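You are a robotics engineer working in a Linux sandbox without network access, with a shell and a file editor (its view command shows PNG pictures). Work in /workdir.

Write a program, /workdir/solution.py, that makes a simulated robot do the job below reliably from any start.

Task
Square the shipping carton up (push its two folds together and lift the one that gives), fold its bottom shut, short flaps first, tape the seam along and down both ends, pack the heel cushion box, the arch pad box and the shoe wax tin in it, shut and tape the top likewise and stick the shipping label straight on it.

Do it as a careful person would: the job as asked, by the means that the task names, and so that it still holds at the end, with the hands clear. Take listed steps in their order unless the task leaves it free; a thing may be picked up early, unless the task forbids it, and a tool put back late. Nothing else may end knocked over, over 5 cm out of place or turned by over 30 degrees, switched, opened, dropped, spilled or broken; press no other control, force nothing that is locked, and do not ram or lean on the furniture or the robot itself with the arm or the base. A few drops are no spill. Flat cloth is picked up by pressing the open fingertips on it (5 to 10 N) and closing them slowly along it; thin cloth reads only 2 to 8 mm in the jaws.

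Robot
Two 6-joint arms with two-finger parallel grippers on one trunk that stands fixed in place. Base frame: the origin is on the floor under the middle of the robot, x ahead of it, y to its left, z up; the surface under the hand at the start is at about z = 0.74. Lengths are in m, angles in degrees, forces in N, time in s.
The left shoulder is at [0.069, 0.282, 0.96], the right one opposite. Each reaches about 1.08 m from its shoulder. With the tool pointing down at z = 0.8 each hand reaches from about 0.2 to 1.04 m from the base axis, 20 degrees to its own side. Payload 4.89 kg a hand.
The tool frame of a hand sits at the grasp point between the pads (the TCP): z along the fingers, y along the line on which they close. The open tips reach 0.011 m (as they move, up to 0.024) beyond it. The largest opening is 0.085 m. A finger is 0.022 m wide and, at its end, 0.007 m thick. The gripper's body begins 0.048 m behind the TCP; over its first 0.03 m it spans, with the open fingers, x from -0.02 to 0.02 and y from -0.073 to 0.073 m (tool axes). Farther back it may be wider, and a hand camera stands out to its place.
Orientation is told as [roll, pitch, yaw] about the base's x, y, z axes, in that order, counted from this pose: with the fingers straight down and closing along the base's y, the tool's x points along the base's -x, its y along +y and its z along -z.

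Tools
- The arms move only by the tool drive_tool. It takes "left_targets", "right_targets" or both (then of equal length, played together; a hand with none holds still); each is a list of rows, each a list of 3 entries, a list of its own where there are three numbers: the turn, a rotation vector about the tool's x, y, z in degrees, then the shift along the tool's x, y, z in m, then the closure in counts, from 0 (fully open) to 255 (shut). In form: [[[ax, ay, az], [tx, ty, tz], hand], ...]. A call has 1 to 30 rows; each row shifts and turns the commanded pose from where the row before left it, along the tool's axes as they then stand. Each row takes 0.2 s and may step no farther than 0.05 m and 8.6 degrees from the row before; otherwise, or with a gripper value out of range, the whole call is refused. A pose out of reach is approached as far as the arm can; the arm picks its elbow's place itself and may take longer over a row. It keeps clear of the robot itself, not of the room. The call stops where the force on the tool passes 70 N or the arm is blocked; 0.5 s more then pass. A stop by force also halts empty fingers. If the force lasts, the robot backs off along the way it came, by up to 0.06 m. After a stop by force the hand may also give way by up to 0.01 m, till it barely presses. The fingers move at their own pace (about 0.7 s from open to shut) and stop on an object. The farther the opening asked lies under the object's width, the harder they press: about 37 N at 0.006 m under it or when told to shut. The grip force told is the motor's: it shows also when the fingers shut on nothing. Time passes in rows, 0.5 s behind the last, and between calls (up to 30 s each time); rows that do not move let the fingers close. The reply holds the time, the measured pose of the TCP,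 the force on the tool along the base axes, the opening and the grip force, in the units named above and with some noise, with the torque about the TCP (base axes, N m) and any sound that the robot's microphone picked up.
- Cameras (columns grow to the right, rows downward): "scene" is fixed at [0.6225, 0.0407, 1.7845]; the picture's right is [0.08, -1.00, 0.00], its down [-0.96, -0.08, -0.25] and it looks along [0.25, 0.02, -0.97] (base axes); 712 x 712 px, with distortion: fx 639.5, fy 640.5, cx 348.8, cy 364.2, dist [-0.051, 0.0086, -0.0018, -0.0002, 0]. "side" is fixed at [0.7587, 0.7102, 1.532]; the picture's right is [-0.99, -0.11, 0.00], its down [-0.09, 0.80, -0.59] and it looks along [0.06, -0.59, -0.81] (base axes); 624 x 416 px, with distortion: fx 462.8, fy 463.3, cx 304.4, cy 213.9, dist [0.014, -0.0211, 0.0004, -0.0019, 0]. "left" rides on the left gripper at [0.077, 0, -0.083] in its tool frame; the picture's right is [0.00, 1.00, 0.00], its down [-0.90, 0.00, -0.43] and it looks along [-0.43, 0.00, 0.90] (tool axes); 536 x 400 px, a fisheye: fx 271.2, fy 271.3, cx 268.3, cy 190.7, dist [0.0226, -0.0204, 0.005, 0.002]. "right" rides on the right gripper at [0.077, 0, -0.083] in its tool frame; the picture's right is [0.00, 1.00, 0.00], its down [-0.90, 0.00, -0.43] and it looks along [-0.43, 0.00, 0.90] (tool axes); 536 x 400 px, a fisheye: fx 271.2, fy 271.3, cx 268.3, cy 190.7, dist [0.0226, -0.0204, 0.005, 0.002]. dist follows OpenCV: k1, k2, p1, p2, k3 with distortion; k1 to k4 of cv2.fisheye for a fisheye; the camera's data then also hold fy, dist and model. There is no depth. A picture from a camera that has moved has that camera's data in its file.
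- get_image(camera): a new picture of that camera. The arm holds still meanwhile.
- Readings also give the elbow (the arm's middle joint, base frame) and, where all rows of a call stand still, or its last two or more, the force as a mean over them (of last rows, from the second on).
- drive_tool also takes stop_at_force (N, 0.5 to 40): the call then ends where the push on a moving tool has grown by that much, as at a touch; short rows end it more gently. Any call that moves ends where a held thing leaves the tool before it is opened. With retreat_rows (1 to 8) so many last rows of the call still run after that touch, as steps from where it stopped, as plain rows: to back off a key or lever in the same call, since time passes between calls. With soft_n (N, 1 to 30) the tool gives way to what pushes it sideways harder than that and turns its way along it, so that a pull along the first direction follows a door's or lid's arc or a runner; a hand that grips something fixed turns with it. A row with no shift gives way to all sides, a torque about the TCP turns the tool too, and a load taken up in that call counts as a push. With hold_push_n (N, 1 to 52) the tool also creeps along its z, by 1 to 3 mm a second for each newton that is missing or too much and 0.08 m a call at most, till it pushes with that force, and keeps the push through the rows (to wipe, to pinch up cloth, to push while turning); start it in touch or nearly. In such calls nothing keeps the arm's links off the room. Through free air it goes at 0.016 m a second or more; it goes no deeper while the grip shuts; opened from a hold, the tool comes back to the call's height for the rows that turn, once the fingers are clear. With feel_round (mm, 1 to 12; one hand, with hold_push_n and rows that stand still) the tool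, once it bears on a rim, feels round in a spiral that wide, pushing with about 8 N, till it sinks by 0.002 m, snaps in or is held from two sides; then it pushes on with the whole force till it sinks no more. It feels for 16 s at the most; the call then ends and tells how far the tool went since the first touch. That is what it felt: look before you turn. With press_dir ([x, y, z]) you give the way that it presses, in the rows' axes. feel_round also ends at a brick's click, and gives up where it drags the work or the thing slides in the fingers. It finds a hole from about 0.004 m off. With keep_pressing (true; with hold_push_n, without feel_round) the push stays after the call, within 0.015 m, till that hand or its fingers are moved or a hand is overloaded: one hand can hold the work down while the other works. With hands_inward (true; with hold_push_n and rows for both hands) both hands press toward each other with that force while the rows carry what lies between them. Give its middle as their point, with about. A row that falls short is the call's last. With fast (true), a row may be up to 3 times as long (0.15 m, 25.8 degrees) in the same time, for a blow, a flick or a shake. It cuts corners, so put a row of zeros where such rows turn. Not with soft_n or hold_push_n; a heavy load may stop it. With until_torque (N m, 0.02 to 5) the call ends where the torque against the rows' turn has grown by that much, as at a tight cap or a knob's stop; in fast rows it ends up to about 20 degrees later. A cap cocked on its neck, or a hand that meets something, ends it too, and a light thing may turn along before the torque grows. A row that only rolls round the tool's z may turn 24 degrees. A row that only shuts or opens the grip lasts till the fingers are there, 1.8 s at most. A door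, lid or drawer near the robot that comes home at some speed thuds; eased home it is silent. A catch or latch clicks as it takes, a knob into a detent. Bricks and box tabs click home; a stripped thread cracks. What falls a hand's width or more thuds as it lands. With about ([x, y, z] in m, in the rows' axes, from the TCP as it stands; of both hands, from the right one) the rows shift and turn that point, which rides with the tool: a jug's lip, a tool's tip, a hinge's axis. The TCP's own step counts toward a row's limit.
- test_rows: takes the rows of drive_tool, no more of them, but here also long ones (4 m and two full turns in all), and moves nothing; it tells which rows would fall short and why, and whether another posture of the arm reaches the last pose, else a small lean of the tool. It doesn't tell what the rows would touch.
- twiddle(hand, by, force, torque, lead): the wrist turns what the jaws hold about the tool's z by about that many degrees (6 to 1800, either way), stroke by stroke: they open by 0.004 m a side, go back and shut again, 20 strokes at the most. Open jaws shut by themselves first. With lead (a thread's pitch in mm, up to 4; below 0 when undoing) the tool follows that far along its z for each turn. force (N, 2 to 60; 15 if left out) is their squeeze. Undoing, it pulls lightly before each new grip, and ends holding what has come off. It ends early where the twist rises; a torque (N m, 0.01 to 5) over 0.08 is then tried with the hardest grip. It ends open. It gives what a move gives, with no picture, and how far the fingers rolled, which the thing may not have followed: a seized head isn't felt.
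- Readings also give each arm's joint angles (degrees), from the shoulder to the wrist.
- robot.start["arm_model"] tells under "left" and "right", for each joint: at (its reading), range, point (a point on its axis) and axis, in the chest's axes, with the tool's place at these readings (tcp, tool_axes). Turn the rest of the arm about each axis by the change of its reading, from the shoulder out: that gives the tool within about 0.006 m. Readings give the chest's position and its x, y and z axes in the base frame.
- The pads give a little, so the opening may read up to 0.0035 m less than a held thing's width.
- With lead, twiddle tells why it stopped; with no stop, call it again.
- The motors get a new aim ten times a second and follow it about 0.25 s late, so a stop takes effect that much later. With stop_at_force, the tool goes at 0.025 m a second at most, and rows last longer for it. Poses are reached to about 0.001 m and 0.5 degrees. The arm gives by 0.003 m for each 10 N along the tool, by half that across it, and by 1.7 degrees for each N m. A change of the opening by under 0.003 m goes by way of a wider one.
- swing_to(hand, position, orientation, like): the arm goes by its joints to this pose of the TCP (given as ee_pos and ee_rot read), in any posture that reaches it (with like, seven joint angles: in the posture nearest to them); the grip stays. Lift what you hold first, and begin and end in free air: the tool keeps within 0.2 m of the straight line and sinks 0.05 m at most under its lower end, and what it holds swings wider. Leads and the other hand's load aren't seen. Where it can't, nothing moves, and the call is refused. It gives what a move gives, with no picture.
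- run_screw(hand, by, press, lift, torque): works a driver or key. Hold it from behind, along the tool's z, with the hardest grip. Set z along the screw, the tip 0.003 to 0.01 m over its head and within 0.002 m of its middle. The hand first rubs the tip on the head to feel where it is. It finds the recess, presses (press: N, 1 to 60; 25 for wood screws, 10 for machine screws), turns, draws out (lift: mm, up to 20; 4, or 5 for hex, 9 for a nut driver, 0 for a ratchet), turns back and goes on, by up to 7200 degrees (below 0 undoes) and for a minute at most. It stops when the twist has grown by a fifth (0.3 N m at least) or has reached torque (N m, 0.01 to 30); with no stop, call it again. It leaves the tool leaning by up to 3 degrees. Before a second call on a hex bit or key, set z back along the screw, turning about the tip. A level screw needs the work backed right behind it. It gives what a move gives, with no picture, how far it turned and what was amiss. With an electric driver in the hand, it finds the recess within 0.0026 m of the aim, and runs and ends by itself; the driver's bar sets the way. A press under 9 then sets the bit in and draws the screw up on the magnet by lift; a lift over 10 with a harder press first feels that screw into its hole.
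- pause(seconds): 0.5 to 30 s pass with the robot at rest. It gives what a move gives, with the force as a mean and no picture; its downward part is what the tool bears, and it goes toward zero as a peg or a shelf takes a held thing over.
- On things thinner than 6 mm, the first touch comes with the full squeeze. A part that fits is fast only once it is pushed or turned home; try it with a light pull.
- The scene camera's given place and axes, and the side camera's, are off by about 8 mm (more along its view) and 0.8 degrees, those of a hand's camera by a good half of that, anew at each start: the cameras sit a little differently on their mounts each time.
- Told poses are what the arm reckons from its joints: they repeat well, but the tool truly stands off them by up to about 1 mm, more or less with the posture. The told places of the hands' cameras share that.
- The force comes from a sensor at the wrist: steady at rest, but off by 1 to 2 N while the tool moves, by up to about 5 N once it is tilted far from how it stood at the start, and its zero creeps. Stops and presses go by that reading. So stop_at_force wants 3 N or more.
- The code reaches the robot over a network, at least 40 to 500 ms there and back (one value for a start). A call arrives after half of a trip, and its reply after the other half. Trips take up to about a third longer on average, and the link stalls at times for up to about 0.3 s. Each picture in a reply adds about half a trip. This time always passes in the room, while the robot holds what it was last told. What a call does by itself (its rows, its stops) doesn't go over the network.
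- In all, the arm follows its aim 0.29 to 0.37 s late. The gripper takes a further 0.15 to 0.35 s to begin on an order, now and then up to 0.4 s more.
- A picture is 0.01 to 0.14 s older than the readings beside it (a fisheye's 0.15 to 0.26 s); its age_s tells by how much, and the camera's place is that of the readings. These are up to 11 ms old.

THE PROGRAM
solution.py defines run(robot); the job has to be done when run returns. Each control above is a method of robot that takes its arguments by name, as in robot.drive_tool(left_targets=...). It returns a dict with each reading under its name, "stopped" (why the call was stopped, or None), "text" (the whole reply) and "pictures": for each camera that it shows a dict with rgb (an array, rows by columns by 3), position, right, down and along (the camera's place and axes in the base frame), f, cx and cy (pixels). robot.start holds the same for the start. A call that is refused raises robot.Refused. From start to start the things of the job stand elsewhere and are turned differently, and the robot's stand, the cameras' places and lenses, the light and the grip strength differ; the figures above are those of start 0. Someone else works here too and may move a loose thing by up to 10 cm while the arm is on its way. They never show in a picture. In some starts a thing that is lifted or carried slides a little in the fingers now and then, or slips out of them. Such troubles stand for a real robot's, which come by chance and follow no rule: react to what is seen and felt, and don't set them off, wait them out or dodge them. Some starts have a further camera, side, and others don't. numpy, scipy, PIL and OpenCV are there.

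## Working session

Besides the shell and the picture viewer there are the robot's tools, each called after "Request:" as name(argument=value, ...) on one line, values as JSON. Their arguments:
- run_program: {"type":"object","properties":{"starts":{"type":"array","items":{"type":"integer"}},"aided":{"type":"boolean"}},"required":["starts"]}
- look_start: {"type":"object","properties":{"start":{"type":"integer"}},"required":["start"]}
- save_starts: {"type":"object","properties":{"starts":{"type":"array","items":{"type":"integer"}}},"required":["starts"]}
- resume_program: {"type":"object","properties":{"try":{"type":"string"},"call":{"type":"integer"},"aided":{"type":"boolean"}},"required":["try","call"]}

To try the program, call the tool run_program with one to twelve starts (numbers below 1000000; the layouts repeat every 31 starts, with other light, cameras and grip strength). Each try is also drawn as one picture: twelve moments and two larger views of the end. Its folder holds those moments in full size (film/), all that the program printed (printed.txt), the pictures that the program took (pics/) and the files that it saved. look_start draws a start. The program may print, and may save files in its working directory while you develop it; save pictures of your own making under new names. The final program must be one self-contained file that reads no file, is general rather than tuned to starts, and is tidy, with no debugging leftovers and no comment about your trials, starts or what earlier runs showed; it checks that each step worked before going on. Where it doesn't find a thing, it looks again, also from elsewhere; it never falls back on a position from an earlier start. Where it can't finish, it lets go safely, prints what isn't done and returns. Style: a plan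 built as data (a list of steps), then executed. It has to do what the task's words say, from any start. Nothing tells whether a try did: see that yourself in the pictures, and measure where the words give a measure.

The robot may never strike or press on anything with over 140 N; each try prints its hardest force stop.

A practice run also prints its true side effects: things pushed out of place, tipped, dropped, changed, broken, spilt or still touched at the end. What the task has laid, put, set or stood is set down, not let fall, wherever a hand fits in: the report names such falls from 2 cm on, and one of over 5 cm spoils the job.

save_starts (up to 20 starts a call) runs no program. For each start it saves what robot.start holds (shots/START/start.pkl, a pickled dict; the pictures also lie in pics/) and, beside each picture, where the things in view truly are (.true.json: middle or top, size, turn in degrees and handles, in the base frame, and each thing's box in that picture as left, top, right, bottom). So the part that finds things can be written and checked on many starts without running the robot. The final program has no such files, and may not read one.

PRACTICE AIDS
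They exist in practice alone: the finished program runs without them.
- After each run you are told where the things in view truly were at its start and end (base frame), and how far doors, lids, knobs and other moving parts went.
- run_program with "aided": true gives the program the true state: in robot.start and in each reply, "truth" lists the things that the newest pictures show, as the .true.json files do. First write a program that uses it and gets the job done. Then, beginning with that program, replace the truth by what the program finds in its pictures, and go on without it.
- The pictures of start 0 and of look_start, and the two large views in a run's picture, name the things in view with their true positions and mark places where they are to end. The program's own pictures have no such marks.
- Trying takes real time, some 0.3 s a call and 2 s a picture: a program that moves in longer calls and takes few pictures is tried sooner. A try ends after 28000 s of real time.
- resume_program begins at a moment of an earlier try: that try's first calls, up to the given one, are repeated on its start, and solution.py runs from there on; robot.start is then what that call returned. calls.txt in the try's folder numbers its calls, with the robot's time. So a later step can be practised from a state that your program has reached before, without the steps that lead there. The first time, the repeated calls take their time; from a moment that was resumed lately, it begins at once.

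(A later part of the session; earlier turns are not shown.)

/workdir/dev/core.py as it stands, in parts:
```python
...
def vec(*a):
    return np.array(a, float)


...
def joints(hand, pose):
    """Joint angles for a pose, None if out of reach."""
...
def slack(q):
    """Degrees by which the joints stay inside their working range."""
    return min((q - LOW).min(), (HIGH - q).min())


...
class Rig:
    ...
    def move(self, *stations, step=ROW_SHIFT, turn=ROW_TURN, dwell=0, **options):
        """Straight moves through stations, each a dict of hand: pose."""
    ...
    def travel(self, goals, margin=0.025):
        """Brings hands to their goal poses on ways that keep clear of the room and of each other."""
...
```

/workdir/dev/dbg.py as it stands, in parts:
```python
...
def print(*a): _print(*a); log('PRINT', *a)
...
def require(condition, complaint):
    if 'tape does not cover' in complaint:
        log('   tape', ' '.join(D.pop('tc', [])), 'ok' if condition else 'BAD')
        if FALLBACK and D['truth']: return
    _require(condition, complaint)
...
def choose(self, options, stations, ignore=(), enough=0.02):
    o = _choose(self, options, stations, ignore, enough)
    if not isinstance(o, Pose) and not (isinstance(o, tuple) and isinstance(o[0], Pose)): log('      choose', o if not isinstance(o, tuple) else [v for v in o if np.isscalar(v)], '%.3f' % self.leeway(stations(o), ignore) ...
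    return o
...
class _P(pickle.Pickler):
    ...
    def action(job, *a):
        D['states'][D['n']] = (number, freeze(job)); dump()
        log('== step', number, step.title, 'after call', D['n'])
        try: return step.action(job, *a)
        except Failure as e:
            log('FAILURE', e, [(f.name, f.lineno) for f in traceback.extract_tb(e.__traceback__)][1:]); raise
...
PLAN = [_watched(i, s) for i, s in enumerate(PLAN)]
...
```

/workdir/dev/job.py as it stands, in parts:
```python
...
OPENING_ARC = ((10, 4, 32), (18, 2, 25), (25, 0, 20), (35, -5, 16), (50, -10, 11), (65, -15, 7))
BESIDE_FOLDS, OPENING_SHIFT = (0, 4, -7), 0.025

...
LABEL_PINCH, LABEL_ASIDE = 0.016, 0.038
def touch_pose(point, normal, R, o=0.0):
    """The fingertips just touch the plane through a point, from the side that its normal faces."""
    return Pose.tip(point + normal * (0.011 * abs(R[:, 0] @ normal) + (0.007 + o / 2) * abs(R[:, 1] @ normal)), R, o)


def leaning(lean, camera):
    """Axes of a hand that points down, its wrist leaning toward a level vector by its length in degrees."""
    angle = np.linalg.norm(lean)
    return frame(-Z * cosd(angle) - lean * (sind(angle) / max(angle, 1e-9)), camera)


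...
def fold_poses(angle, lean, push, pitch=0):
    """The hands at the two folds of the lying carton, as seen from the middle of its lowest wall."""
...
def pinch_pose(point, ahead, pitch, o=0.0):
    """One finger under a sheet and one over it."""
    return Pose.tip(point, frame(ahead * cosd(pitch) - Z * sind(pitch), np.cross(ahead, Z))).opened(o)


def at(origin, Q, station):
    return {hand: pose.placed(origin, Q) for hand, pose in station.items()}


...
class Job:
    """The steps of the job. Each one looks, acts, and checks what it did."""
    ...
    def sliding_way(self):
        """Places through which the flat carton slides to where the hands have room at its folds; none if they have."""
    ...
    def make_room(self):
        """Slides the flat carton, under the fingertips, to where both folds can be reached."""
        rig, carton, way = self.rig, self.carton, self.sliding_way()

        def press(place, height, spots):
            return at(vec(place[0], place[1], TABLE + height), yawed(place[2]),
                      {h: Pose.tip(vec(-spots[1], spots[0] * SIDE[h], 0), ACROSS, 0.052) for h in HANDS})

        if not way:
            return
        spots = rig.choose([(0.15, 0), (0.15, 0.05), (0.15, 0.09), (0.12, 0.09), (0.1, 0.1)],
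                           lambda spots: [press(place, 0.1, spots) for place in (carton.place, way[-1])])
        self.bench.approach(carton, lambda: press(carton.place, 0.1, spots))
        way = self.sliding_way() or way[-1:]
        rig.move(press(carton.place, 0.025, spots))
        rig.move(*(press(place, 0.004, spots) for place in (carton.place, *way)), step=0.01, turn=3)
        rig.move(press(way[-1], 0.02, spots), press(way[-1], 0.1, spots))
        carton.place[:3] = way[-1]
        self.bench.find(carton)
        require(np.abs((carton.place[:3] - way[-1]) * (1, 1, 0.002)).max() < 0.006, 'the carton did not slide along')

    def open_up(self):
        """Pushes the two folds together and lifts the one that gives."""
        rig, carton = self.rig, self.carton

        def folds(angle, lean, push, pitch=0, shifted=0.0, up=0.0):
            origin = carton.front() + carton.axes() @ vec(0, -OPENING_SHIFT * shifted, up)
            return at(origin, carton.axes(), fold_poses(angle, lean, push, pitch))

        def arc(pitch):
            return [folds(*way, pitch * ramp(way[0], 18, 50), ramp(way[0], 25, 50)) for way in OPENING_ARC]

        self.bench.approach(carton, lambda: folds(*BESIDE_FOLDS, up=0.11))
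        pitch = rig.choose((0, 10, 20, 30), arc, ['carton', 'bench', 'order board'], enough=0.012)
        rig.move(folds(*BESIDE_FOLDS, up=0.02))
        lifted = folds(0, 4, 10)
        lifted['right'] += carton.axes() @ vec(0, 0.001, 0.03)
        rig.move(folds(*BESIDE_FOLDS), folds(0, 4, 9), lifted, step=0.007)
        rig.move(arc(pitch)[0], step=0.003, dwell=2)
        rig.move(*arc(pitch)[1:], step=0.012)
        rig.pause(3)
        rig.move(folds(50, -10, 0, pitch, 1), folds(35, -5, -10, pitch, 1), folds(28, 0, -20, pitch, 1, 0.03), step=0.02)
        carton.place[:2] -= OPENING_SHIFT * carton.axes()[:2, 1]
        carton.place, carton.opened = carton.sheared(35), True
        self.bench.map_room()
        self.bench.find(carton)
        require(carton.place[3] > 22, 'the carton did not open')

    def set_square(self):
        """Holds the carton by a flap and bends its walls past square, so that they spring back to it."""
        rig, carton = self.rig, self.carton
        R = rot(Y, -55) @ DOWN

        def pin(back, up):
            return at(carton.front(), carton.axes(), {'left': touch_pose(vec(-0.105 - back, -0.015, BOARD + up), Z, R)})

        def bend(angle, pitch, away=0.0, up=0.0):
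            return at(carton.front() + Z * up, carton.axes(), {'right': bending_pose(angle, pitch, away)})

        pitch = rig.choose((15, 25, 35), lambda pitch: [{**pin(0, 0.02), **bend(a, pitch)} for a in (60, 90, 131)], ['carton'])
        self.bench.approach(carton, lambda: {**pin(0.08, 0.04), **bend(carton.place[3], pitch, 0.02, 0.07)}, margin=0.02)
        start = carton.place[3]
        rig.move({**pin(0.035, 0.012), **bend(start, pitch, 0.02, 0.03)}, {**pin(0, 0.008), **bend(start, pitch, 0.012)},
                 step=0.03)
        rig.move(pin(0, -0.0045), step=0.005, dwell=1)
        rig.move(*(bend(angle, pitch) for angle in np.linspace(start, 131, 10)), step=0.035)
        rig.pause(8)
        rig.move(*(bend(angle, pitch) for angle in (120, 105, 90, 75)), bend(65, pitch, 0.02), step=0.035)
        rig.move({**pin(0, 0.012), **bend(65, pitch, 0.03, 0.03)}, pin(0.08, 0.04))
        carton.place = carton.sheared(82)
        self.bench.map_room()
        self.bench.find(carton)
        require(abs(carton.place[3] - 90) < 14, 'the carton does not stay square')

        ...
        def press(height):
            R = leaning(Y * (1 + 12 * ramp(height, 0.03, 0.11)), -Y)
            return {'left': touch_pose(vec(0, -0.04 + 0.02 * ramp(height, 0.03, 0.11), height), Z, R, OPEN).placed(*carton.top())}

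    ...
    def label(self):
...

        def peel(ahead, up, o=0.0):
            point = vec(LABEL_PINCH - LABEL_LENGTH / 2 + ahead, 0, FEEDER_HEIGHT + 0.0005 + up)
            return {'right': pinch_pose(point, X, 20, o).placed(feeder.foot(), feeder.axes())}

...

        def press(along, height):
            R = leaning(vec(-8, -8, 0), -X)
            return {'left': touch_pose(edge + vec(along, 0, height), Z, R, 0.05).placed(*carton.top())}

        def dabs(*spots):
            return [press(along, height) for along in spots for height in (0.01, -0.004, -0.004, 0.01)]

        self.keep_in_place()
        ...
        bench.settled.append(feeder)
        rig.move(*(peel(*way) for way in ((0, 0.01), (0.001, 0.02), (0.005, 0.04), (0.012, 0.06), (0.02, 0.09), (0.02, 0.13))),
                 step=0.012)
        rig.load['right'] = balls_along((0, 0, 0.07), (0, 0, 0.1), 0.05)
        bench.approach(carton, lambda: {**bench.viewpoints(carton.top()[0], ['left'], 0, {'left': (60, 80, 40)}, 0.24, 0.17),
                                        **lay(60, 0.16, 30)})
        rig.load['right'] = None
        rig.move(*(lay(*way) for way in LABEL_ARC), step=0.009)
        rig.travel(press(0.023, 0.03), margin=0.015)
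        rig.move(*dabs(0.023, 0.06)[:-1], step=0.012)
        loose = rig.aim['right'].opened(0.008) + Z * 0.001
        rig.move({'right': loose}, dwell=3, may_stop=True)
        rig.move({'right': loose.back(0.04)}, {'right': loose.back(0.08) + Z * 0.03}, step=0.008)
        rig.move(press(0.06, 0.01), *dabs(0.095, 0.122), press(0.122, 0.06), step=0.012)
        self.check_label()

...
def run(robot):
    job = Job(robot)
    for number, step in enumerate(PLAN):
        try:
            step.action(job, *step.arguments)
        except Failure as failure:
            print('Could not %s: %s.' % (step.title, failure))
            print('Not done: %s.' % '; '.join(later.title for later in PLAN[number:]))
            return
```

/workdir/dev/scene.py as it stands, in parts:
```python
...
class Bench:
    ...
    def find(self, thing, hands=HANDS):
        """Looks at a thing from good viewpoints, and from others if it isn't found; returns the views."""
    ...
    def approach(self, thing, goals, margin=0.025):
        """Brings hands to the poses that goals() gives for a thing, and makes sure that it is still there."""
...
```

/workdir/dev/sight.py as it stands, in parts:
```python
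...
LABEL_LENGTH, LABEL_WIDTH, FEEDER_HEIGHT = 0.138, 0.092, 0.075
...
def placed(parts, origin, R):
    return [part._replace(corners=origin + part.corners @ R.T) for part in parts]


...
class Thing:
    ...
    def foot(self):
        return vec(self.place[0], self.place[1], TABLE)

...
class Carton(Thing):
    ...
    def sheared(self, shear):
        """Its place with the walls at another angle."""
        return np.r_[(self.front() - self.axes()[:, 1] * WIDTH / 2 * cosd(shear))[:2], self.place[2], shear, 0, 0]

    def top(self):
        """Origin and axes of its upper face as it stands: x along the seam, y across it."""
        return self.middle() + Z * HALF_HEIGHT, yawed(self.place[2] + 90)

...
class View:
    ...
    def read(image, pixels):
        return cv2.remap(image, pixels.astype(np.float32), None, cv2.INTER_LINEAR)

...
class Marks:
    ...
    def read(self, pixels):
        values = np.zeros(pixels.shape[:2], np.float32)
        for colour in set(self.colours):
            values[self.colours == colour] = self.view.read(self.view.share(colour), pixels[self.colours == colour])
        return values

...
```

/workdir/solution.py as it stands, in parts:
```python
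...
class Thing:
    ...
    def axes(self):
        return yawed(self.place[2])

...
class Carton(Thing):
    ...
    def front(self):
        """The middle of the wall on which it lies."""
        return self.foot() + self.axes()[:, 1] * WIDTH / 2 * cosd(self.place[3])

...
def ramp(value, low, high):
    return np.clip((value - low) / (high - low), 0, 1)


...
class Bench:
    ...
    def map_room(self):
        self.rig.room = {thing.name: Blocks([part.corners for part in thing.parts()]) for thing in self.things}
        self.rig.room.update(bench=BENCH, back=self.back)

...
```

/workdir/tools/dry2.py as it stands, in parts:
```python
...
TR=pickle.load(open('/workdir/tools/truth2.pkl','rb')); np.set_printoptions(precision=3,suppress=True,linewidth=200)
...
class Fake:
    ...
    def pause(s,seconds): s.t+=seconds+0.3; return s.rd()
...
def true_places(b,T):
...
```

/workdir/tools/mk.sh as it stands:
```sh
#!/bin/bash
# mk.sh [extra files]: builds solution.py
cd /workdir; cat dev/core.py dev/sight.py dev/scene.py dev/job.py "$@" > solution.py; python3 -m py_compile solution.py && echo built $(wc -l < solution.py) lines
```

View /workdir/runs/028_start0/film.png

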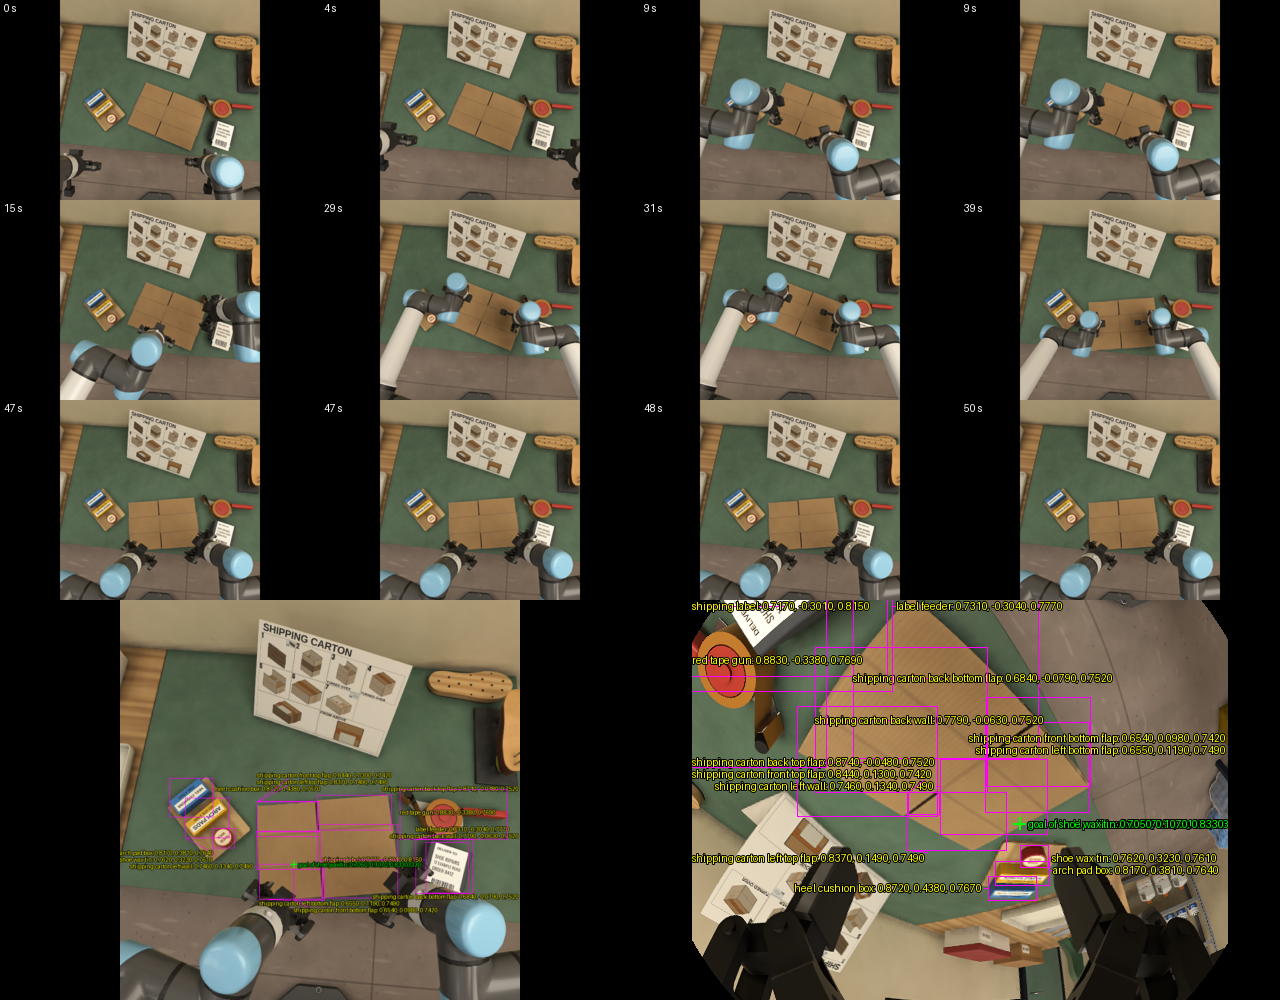

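```bash
cd /workdir && grep -v "^   loc.*\(heel\|arch\|shoe\|order\)" runs/028_start8/log.txt | cut -c1-200; cat runs/028_start0/calls.txt | tr '\n' ';'
```

```text
== step 0 find the things on the bench after call 0
  1   2.0 survey:1010/tr[6] |l 642 323 1134 F-1.0 0.1 0.0 o85.1 |r 641 -263 1134 F-0.1 0.2 -0.5 o85.1
  6   6.5 survey:1016/tr[10] |l 802 174 1047 F-0.1 0.6 -0.5 o85.1 |r 703 -16 1048 F0.1 -0.5 0.1 o85.1
 10  10.0 survey:1016/tr[8] |l 703 83 1048 F0.5 0.2 -0.6 o85.1 |r 802 -106 1048 F-0.8 0.7 0.1 o85.1
   loc#0 tape gun 949.8 -194.5 85.1 | sh 0.95 fm 58 n 354 fits 3 cpu 0.9 | err -0.9 1.1 0.1
   loc#1 label fee 695.9 -337.3 25.1 75.0 | sh 0.97 fm 65 n 213 fits 3 cpu 0.9 | err -0.1 0.7 0.1
== step 1 make room at the folds of the carton after call 13
      choose [0.15, 0] 0.046
 14  23.6 make_room:1187/tr/ap[20] |l 796 178 860 F0.4 0.0 -1.0 o52.5 |r 878 -111 860 F-0.8 0.4 -0.2 o52.5
   loc#6 carton 837.2 33.3 15.6 2.0 0.0 0.0 | sh 0.97 fm 82 n 307 fits 1 cpu 0.1 | err 0.7 0.8 -0.2 0.0 0.0 0.0 lw=2 z742 tilt0
 19  26.4 make_room:1189[2] |l 797 178 785 F-0.2 0.0 0.8 o52.5 |r 877 -111 786 F-0.4 0.5 1.0 o52.5
 20  30.5 make_room:1190[17] |l 752 191 770 F5.0 0.7 11.0 o53.8 |r 754 -108 773 F7.5 -0.6 14.2 o54.1
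 21  31.6 make_room:1191[3] |l 752 193 786 F2.3 1.8 -3.9 o51.2 |r 752 -110 785 F2.8 -0.4 -3.5 o42.2 STOP stopped in row 3 (left hand): the held thing left the tool; the commanded pose is now the measu
 22  33.3 make_room:1191[2] |l 746 190 866 F-0.6 -0.2 -0.5 o52.5 |r 747 -108 865 F-1.0 0.0 0.3 o52.5
 23  38.4 make_room:1193/tr/fi[20] |l 607 120 1019 F0.3 0.4 0.2 o85.1 |r 654 -90 1020 F0.7 -0.3 -0.2 o85.1
   loc#7 carton 754.2 41.3 -0.0 2.0 0.0 0.0 | sh 1.00 fm 203 n 554 fits 1 cpu 0.1 | err 0.2 1.3 -0.0 0.0 0.0 0.0 lw=2 z742 tilt0
== step 2 push the folds together and lift one after call 27
 28  45.2 open_up:1207/tr/ap[19] |l 750 256 876 F-0.1 0.5 -1.2 o52.5 |r 751 -176 877 F-0.1 0.3 0.3 o52.5
   loc#14 carton 754.5 40.7 -0.0 2.0 0.0 0.0 | sh 0.93 fm 93 n 318 fits 1 cpu 0.1 | err 0.5 0.7 -0.0 0.0 0.0 0.0 lw=2 z742 tilt0
      choose 0 0.058
 33  47.7 open_up:1209[2] |l 751 255 787 F0.3 0.6 0.7 o52.5 |r 752 -176 787 F-0.4 0.1 0.4 o52.5
 34  50.4 open_up:1212[10] |l 752 251 766 F0.2 7.7 0.0 o52.5 |r 753 -171 798 F-0.1 -7.6 -0.3 o52.5
 35  52.4 open_up:1213[7] |l 752 250 766 F-0.5 33.6 0.7 o52.5 |r 754 -169 795 F-1.2 -35.6 4.5 o52.5
 36  56.3 open_up:1214[16] |l 752 226 766 F-1.8 4.5 -1.4 o51.8 |r 751 -87 931 F0.1 -5.1 6.4 o52.8
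 37  59.8 open_up:1215[0] |l 752 226 766 F-1.6 4.9 -1.8 o51.8 |r 751 -88 931 F0.2 -4.7 5.8 o52.8
 38  62.1 open_up:1216[8] |l 751 236 797 F-0.2 0.6 -0.5 o52.5 |r 752 -185 877 F0.1 0.1 -0.3 o52.5
 39  67.3 open_up:1220/tr/fi[20] |l 610 111 1068 F-0.4 0.6 -0.9 o85.1 |r 657 -99 1068 F0.5 -0.2 -0.2 o85.1
   loc#15 carton 753.8 21.6 -0.1 16.7 0.0 0.0 | sh 0.96 fm 151 n 480 fits 8 cpu 1.2 | err 0.3 1.1 0.1 0.1 0.0 0.0 lw=17 z742 tilt0
FAILURE the carton did not open [('open_up', 1221), ('require', 1724), ('require', 1130)]
PRINT Could not push the folds together and lift one: the carton did not open.
PRINT Not done: push the folds together and lift one; set the carton square; stand it bottom up; turn its bottom seam to the gun; fold the short bottom flaps; fold the long bottom flaps; tape the bott
1 1.9 s drive_tool;2 3.2 s pause;3 3.5 s get_image;4 4.0 s get_image;5 4.4 s get_image;6 8.2 s drive_tool;7 9.4 s pause;8 9.8 s get_image;9 10.2 s get_image;10 13.0 s drive_tool;11 14.3 s pause;12 14.6 s get_image;13 15.0 s get_image;14 29.0 s drive_tool;15 30.3 s pause;16 30.6 s get_image;17 31.0 s get_image;18 31.4 s get_image;19 33.4 s drive_tool;20 38.9 s drive_tool;21 40.3 s drive_tool;22 41.6 s drive_tool;23 46.8 s drive_tool;24 48.1 s pause;25 48.4 s get_image;26 48.8 s get_image;27 49.2 s get_image;
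```

```bash
cd /workdir && python3 - <<'EOF'
import re
p='dev/job.py'; s=open(p).read()
s=s.replace("""        if not way:
            return
        spots = rig.choose([(0.15, 0), (0.15, 0.05), (0.15, 0.09), (0.12, 0.09), (0.1, 0.1)],
                           lambda spots: [press(place, 0.1, spots) for place in (carton.place, way[-1])])
        self.bench.approach(carton, lambda: press(carton.place, 0.1, spots))
        way = self.sliding_way() or way[-1:]
        rig.move(press(carton.place, 0.025, spots))
        rig.move(*(press(place, 0.004, spots) for place in (carton.place, *way)), step=0.01, turn=3)
        rig.move(press(way[-1], 0.02, spots), press(way[-1], 0.1, spots))
        carton.place[:3] = way[-1]
        self.bench.find(carton)
        require(np.abs((carton.place[:3] - way[-1]) * (1, 1, 0.002)).max() < 0.006, 'the carton did not slide along')
""","""        if not way:
            return
        spots = rig.choose([(0.15, 0), (0.15, 0.05), (0.15, 0.09), (0.12, 0.09), (0.1, 0.1)],
                           lambda spots: [press(place, 0.1, spots) for place in (carton.place, way[-1])])
        self.bench.approach(carton, lambda: press(carton.place, 0.1, spots))
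        way = self.sliding_way() or way[-1:]
        rig.move(press(carton.place, 0.025, spots))
        rig.move(*(press(place, 0.004, spots) for place in (carton.place, carton.place, *way)), step=0.01, turn=3)
        rig.move(press(way[-1], 0.02, spots), press(way[-1], 0.1, spots))
        carton.place[:3] = way[-1]
        self.bench.find(carton)
        require(not self.sliding_way() or np.abs((carton.place[:3] - way[-1]) * (1, 1, 0.002)).max() < 0.006,
                'the carton did not slide along')
""")
s=s.replace("folds(28, 0, -20, pitch, 1, 0.03), step=0.02)","folds(28, 0, -20, pitch, 1, 0.03), step=0.02)")
s=s.replace("carton.sheared(35), True","carton.sheared(17), True").replace("carton.place[3] > 22,","carton.place[3] > 11,")
s=s.replace("""        def press(along, height):
            R = leaning(vec(-8, -8, 0), -X)
            return {'left': touch_pose(edge + vec(along, 0, height), Z, R, 0.05).placed(*carton.top())}

        def dabs(*spots):
            return [press(along, height) for along in spots for height in (0.01, -0.004, -0.004, 0.01)]
""","""        def press(along, height, lean):
            return {'left': touch_pose(edge + vec(along, 0, height), Z, leaning(lean, -X), 0.05).placed(*carton.top())}

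        def dabs(*spots):
            return [press(along, height, lean) for along in spots for height in (0.01, -0.004, -0.004, 0.01)]
""")
s=s.replace("""        rig.travel(press(0.023, 0.03), margin=0.015)
""","""        lean = rig.choose([vec(along, across, 0) for across in (-8, 0, 8, 16) for along in (-8, 0)],
                          lambda lean: [{**press(along, 0.03, lean), 'right': rig.aim['right']} for along in (0.023, 0.06)],
                          ['carton'], enough=0.012)
        rig.travel(press(0.023, 0.03, lean), margin=0.015)
""")
s=s.replace("rig.move(press(0.06, 0.01), *dabs(0.095, 0.122), press(0.122, 0.06), step=0.012)","rig.move(press(0.06, 0.01, lean), *dabs(0.095, 0.122), press(0.122, 0.06, lean), step=0.012)")
s=s.replace("""    for number, step in enumerate(PLAN):
        try:
            step.action(job, *step.arguments)
        except Failure as failure:
""","""    for number, step in enumerate(PLAN):
        try:
            step.action(job, *step.arguments)
        except Failure as failure:
""")
open(p,'w').write(s)
EOF
python3 tools/dry2.py 3 9 30 2>&1 | cut -c1-220; tools/mk.sh dev/dbg.py
```

```text
== start 3
   flat [ 0.788 -0.07   0.   ] -> [] work [ 0.735 -0.07 ]
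   !! set the carton square | set_square 1238  {'r-label feeder': -0.0022}
      choose stick the label on [ 0. -8.  0.] 0.007
   calls 166 pics 113 sim 602 cpu 21.4
== start 9
   flat [ 0.745 -0.094 -6.   ] -> [array([ 0.765, -0.058,  0.   ])] work [ 0.735 -0.06 ]
   !! set the carton square | set_square 1238  {'r-label feeder': 0.0026}
   calls 171 pics 119 sim 616 cpu 24.6
== start 30
   flat [ 0.838 -0.093  4.   ] -> [array([ 0.765, -0.069, -7.   ])] work [ 0.735 -0.06 ]
   !! set the carton square | set_square 1238  {'r-label feeder': -0.0077}
   !! set the carton square | set_square 1241  {'r-label feeder': 0.003}
   FAIL stick the label on a pose is out of reach for the right hand [('label', 1546), ('approach', 996), ('travel', 349)]
   calls 155 pics 111 sim 558 cpu 22.0
built 1771 lines
```

```bash
cd /workdir && python3 - <<'EOF'
p='dev/job.py'; s=open(p).read()
old=s[s.index("        def folds(angle, lean, push, pitch=0, shifted=0.0, up=0.0):"):s.index("        self.bench.map_room()\n        self.bench.find(carton)\n        require(carton.place[3] > 11")]
new='''        def folds(angle, lean, push, pitch=0, shift=0.0, up=0.0):
            return at(carton.front() + carton.axes() @ vec(0, -shift, up), carton.axes(), fold_poses(angle, lean, push, pitch))

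        def arc(pitch, shift):
            return [folds(*way, pitch * ramp(way[0], 18, 50), shift * ramp(way[0], 25, 50)) for way in OPENING_ARC]

        self.bench.approach(carton, lambda: folds(*BESIDE_FOLDS, up=0.11))
        pitch, shift = rig.choose(list(product((0, 10, 20, 30), (0, 0.025))), lambda option: arc(*option)[3:], ['carton', 'bench'],
                                  enough=0.01)
        rig.move(folds(*BESIDE_FOLDS, up=0.02))
        lifted = folds(0, 4, 10)
        lifted['right'] += carton.axes() @ vec(0, 0.001, 0.03)
        rig.move(folds(*BESIDE_FOLDS), folds(0, 4, 9), lifted, step=0.007)
        rig.move(arc(pitch, shift)[0], step=0.003, dwell=2)
        rig.move(*arc(pitch, shift)[1:], step=0.012)
        rig.pause(3)
        rig.move(folds(50, -10, 0, pitch, shift), folds(35, -5, -5, pitch, shift), folds(22, 0, -8, pitch, shift, 0.03), step=0.02)
        carton.place[:2] -= shift * carton.axes()[:2, 1]
        carton.place, carton.opened = carton.sheared(17), True
'''
s=s.replace(old,new).replace("BESIDE_FOLDS, OPENING_SHIFT = (0, 4, -7), 0.025","BESIDE_FOLDS = 0, 4, -7")
s=s.replace("""**bend(carton.place[3], pitch, 0.02, 0.07)}, margin=0.02)""","""**bend(carton.place[3], pitch, 0.008, 0.07)}, margin=0.02)""")
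s=s.replace("""        rig.move({**pin(0.035, 0.012), **bend(start, pitch, 0.02, 0.03)}, {**pin(0, 0.008), **bend(start, pitch, 0.012)},
                 step=0.03)""","""        rig.move({**pin(0.035, 0.012), **bend(start, pitch, 0.008, 0.03)}, {**pin(0, 0.008), **bend(start, pitch, 0.005)},
                 step=0.03)""")
open(p,'w').write(s)
EOF
python3 tools/dry2.py 3 19 30 2>&1 | cut -c1-220; tools/mk.sh dev/dbg.py; sed -n 1546p solution.py
```

```text
== start 3
   flat [ 0.788 -0.07   0.   ] -> [] work [ 0.735 -0.07 ]
      choose stick the label on [ 0. -8.  0.] 0.007
   calls 166 pics 113 sim 600 cpu 22.7
== start 19
   flat [ 0.853  0.022 16.   ] -> [array([0.81, 0.01, 0.  ])] work [0.735 0.025]
   !! push the folds together and lift one | open_up 1213  {'l-order board': -0.002}
   calls 170 pics 119 sim 614 cpu 26.1
== start 30
   flat [ 0.838 -0.093  4.   ] -> [array([ 0.765, -0.069, -7.   ])] work [ 0.735 -0.06 ]
   FAIL stick the label on a pose is out of reach for the right hand [('label', 1546), ('approach', 996), ('travel', 349)]
   calls 155 pics 111 sim 555 cpu 22.6
built 1771 lines
        bench.approach(feeder, lambda: peel(-0.05, 0.004, 0.03), margin=0.015)
```

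```bash
cd /workdir && cat > /tmp/t.py <<'EOF'
import sys; sys.path.insert(0,'/workdir/tools')
from dry2 import *
for s in range(31):
    st=pickle.load(open(f'/workdir/shots/{s}/start.pkl','rb')); F=Fake(st); F.job=job=Job(F); true_places(job.bench,TR[s]); f=job.bench.feeder
    out=[]
    for ahead,up in((-0.05,0.004),(0,0),(0.02,0.13)):
        point = vec(LABEL_PINCH - LABEL_LENGTH / 2 + ahead, 0, FEEDER_HEIGHT + 0.0005 + up)
        q=joints('right',pinch_pose(point, X, 20, 0.03).placed(f.foot(), f.axes())); out.append(q.round())
    print(s,f.place[:3],*out, min(slack(q) for q in out))
EOF
python3 /tmp/t.py | sed 's/\. / /g; s/  */ /g' | cut -c1-150
```

```text
0 [ 0.717 -0.301 -14 ] [ 12 54 130 253 114 -80.] [ 9 55 125 248 111 -82.] [ 8 34 127 229 110 -82.] 15.0
1 [ 0.709 -0.29 0 ] [ -1 56 138 264 89 -90.] [ -1 55 130 256 89 -90.] [ -1 32 132 234 89 -90.] 4.0
2 [ 0.709 -0.34 0 ] [-11 57 140 267 80 -94.] [ -9 56 133 258 81 -93.] [ -9 31 135 236 82 -93.] 1.0
3 [ 0.709 -0.39 0 ] [-21 58 142 268 70 -97.] [-18 56 134 259 73 -96.] [-17 31 136 236 74 -96.] 0.0
4 [ 0.709 -0.39 0 ] [-21 58 142 268 70 -97.] [-18 56 134 259 73 -96.] [-17 31 136 236 74 -96.] 0.0
5 [ 0.709 -0.24 0 ] [ 9 55 134 259 98 -87.] [ 7 55 127 252 97 -87.] [ 7 33 129 232 97 -88.] 9.0
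6 [ 0.709 -0.39 0 ] [-21 58 142 268 70 -97.] [-18 56 134 259 73 -96.] [-17 31 136 236 74 -96.] 0.0
7 [ 0.726 -0.318 -9 ] [ 4 55 133 257 102 -85.] [ 2 55 127 251 101 -86.] [ 2 33 128 231 100 -86.] 11.0
8 [ 0.696 -0.338 25 ] [ -36 55 142 249 34 -122.] [ -29 54 134 247 41 -115.] [ -26 30 136 225 43 -113.] 13.0
9 [ 0.704 -0.373 -20 ] [ 6 55 134 256 114 -81.] [ 3 55 128 251 111 -82.] [ 1 33 130 231 110 -82.] 12.0
10 [ 0.724 -0.427 -5 ] [-21 57 139 265 75 -96.] [-19 55 132 256 77 -95.] [-18 32 133 235 78 -94.] 3.0
11 [ 0.784 -0.286 2 ] [ -2 54 128 252 86 -91.] [ -1 55 120 245 87 -91.] [ -1 36 121 227 87 -91.] 16.0
12 [ 0.726 -0.387 1 ] [-20 57 139 264 70 -98.] [-17 55 132 256 73 -96.] [-16 32 133 234 74 -96.] 4.0
13 [ 0.688 -0.384 19 ] [ -41 56 144 255 35 -121.] [ -33 55 137 251 42 -114.] [ -30 29 139 228 45 -112.] 11.0
14 [ 0.759 -0.24 0 ] [ 7 54 128 252 97 -87.] [ 6 55 120 245 96 -88.] [ 6 36 122 227 96 -88.] 16.0
15 [ 0.709 -0.24 0 ] [ 9 55 134 259 98 -87.] [ 7 55 127 252 97 -87.] [ 7 33 129 232 97 -88.] 9.0
16 [ 0.678 -0.394 16 ] [ -42 58 146 260 37 -119.] [ -34 56 139 255 44 -112.] [ -31 29 141 231 47 -110.] 8.0
17 [ 0.726 -0.356 3 ] [-17 56 139 264 71 -97.] [-14 55 131 255 74 -96.] [-13 32 133 234 75 -96.] 4.0
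18 [ 0.712 -0.153 11 ] [ 12 55 131 256 91 -90.] [ 12 55 124 249 91 -90.] [ 12 34 125 230 90 -90.] 12.0
19 [ 0.689 -0.277 27 ] [ -28 56 142 255 39 -116.] [ -21 55 134 250 46 -111.] [ -19 30 136 229 48 -109.] 13.0
20 [ 0.726 -0.262 -4 ] [ 9 55 132 256 102 -86.] [ 7 55 125 250 100 -86.] [ 6 34 127 230 100 -86.] 12.0
21 [ 0.714 -0.342 -12 ] [ 3 55 135 259 104 -85.] [ 1 55 128 253 102 -85.] [ 0 33 130 233 102 -86.] 9.0
22 [ 0.689 -0.253 -22 ] [ 26 53 125 239 135 -69.] [ 21 54 120 238 130 -72.] [ 20 35 123 222 129 -73.] 29.0
23 [ 0.722 -0.26 3 ] [ 1 55 135 260 88 -91.] [ 2 55 128 253 89 -90.] [ 2 33 129 232 89 -90.] 8.0
24 [ 0.715 -0.129 35 ] [ -7 54 131 249 51 -107.] [ -2 54 123 243 55 -105.] [ -1 34 125 225 57 -104.] 19.0
25 [ 0.709 -0.34 0 ] [-11 57 140 267 80 -94.] [ -9 56 133 258 81 -93.] [ -9 31 135 236 82 -93.] 1.0
26 [ 0.69 -0.285 -20 ] [ 21 54 129 247 128 -74.] [ 16 54 124 244 124 -76.] [ 14 34 126 226 122 -77.] 21.0
27 [ 0.724 -0.323 13 ] [ -22 56 139 261 58 -103.] [ -17 55 131 253 62 -101.] [ -15 32 133 232 64 -100.] 7.0
28 [ 0.677 -0.138 -10 ] [ 34 54 122 239 131 -72.] [ 30 55 117 237 127 -74.] [ 28 36 120 221 125 -75.] 29.0
29 [ 0.69 -0.342 -34 ] [ 21 53 124 234 141 -64.] [ 16 54 120 235 136 -68.] [ 14 35 123 219 134 -69.] 25.0
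30 [ 0.672 -0.383 5 ] [ -30 62 147 275 58 -103.] [ -24 58 140 265 63 -101.] [ -22 29 142 239 65 -100.] -7.0
```

```bash
cd /workdir && python3 - <<'EOF'
p='dev/job.py'; s=open(p).read()
s=s.replace("def peel(ahead, up, o=0.0):","def peel(ahead, up, o=0.0, pitch=20):").replace("pinch_pose(point, X, 20, o)","pinch_pose(point, X, pitch, o)").replace("peel(-0.05, 0.004, 0.03), margin","peel(-0.045, 0.002, 0.03, 27), margin")
open(p,'w').write(s)
import pickle
st=pickle.load(open('shots/2/start.pkl','rb'))
print([j['range'] for j in st['arm_model']['right']['joints']] if 'joints' in st['arm_model']['right'] else st['arm_model']['right'])
EOF
python3 tools/dry2.py 30 2>&1 | cut -c1-220; tools/mk.sh dev/dbg.py
```

```text
{'at': [13.06, 25.86, 0.0, 80.43, 106.29, 89.99, 13.07], 'range': [[-170.0, 170.0], [-95.0, 112.0], [0.0, 0.0], [2.0, 164.0], [-66.0, 273.0], [-170.0, 170.0], [-175.0, 175.0]], 'point': [[0.06, -0.42, 0.0], [0.0288, -0.2856, 0.0], [0.0288, -0.2856, 0.0], [0.239, -0.3713, 0.3824], [0.6056, -0.2863, 0.2725], [0.5769, -0.1626, 0.2725], [0.6743, -0.14, 0.1725]], 'axis': [[0.0, 0.0, 1.0], [-0.2259, 0.9742, 0.0], [0.0, 0.0, 0.0], [-0.2259, 0.9742, 0.0], [0.2259, -0.9742, 0.0], [-0.9742, -0.2259, 0.0], [-0.0001, 0.0001, -1.0]], 'slides': [False, False, False, False, False, False, False], 'tcp': [0.6743, -0.14, 0.0304], 'tool_axes': [[-1.0, 0.0002, 0.0001], [0.0002, 1.0, 0.0001], [-0.0001, 0.0001, -1.0]]}
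== start 30
   flat [ 0.838 -0.093  4.   ] -> [array([ 0.765, -0.069, -7.   ])] work [ 0.735 -0.06 ]
   calls 170 pics 119 sim 616 cpu 24.9
built 1771 lines
```

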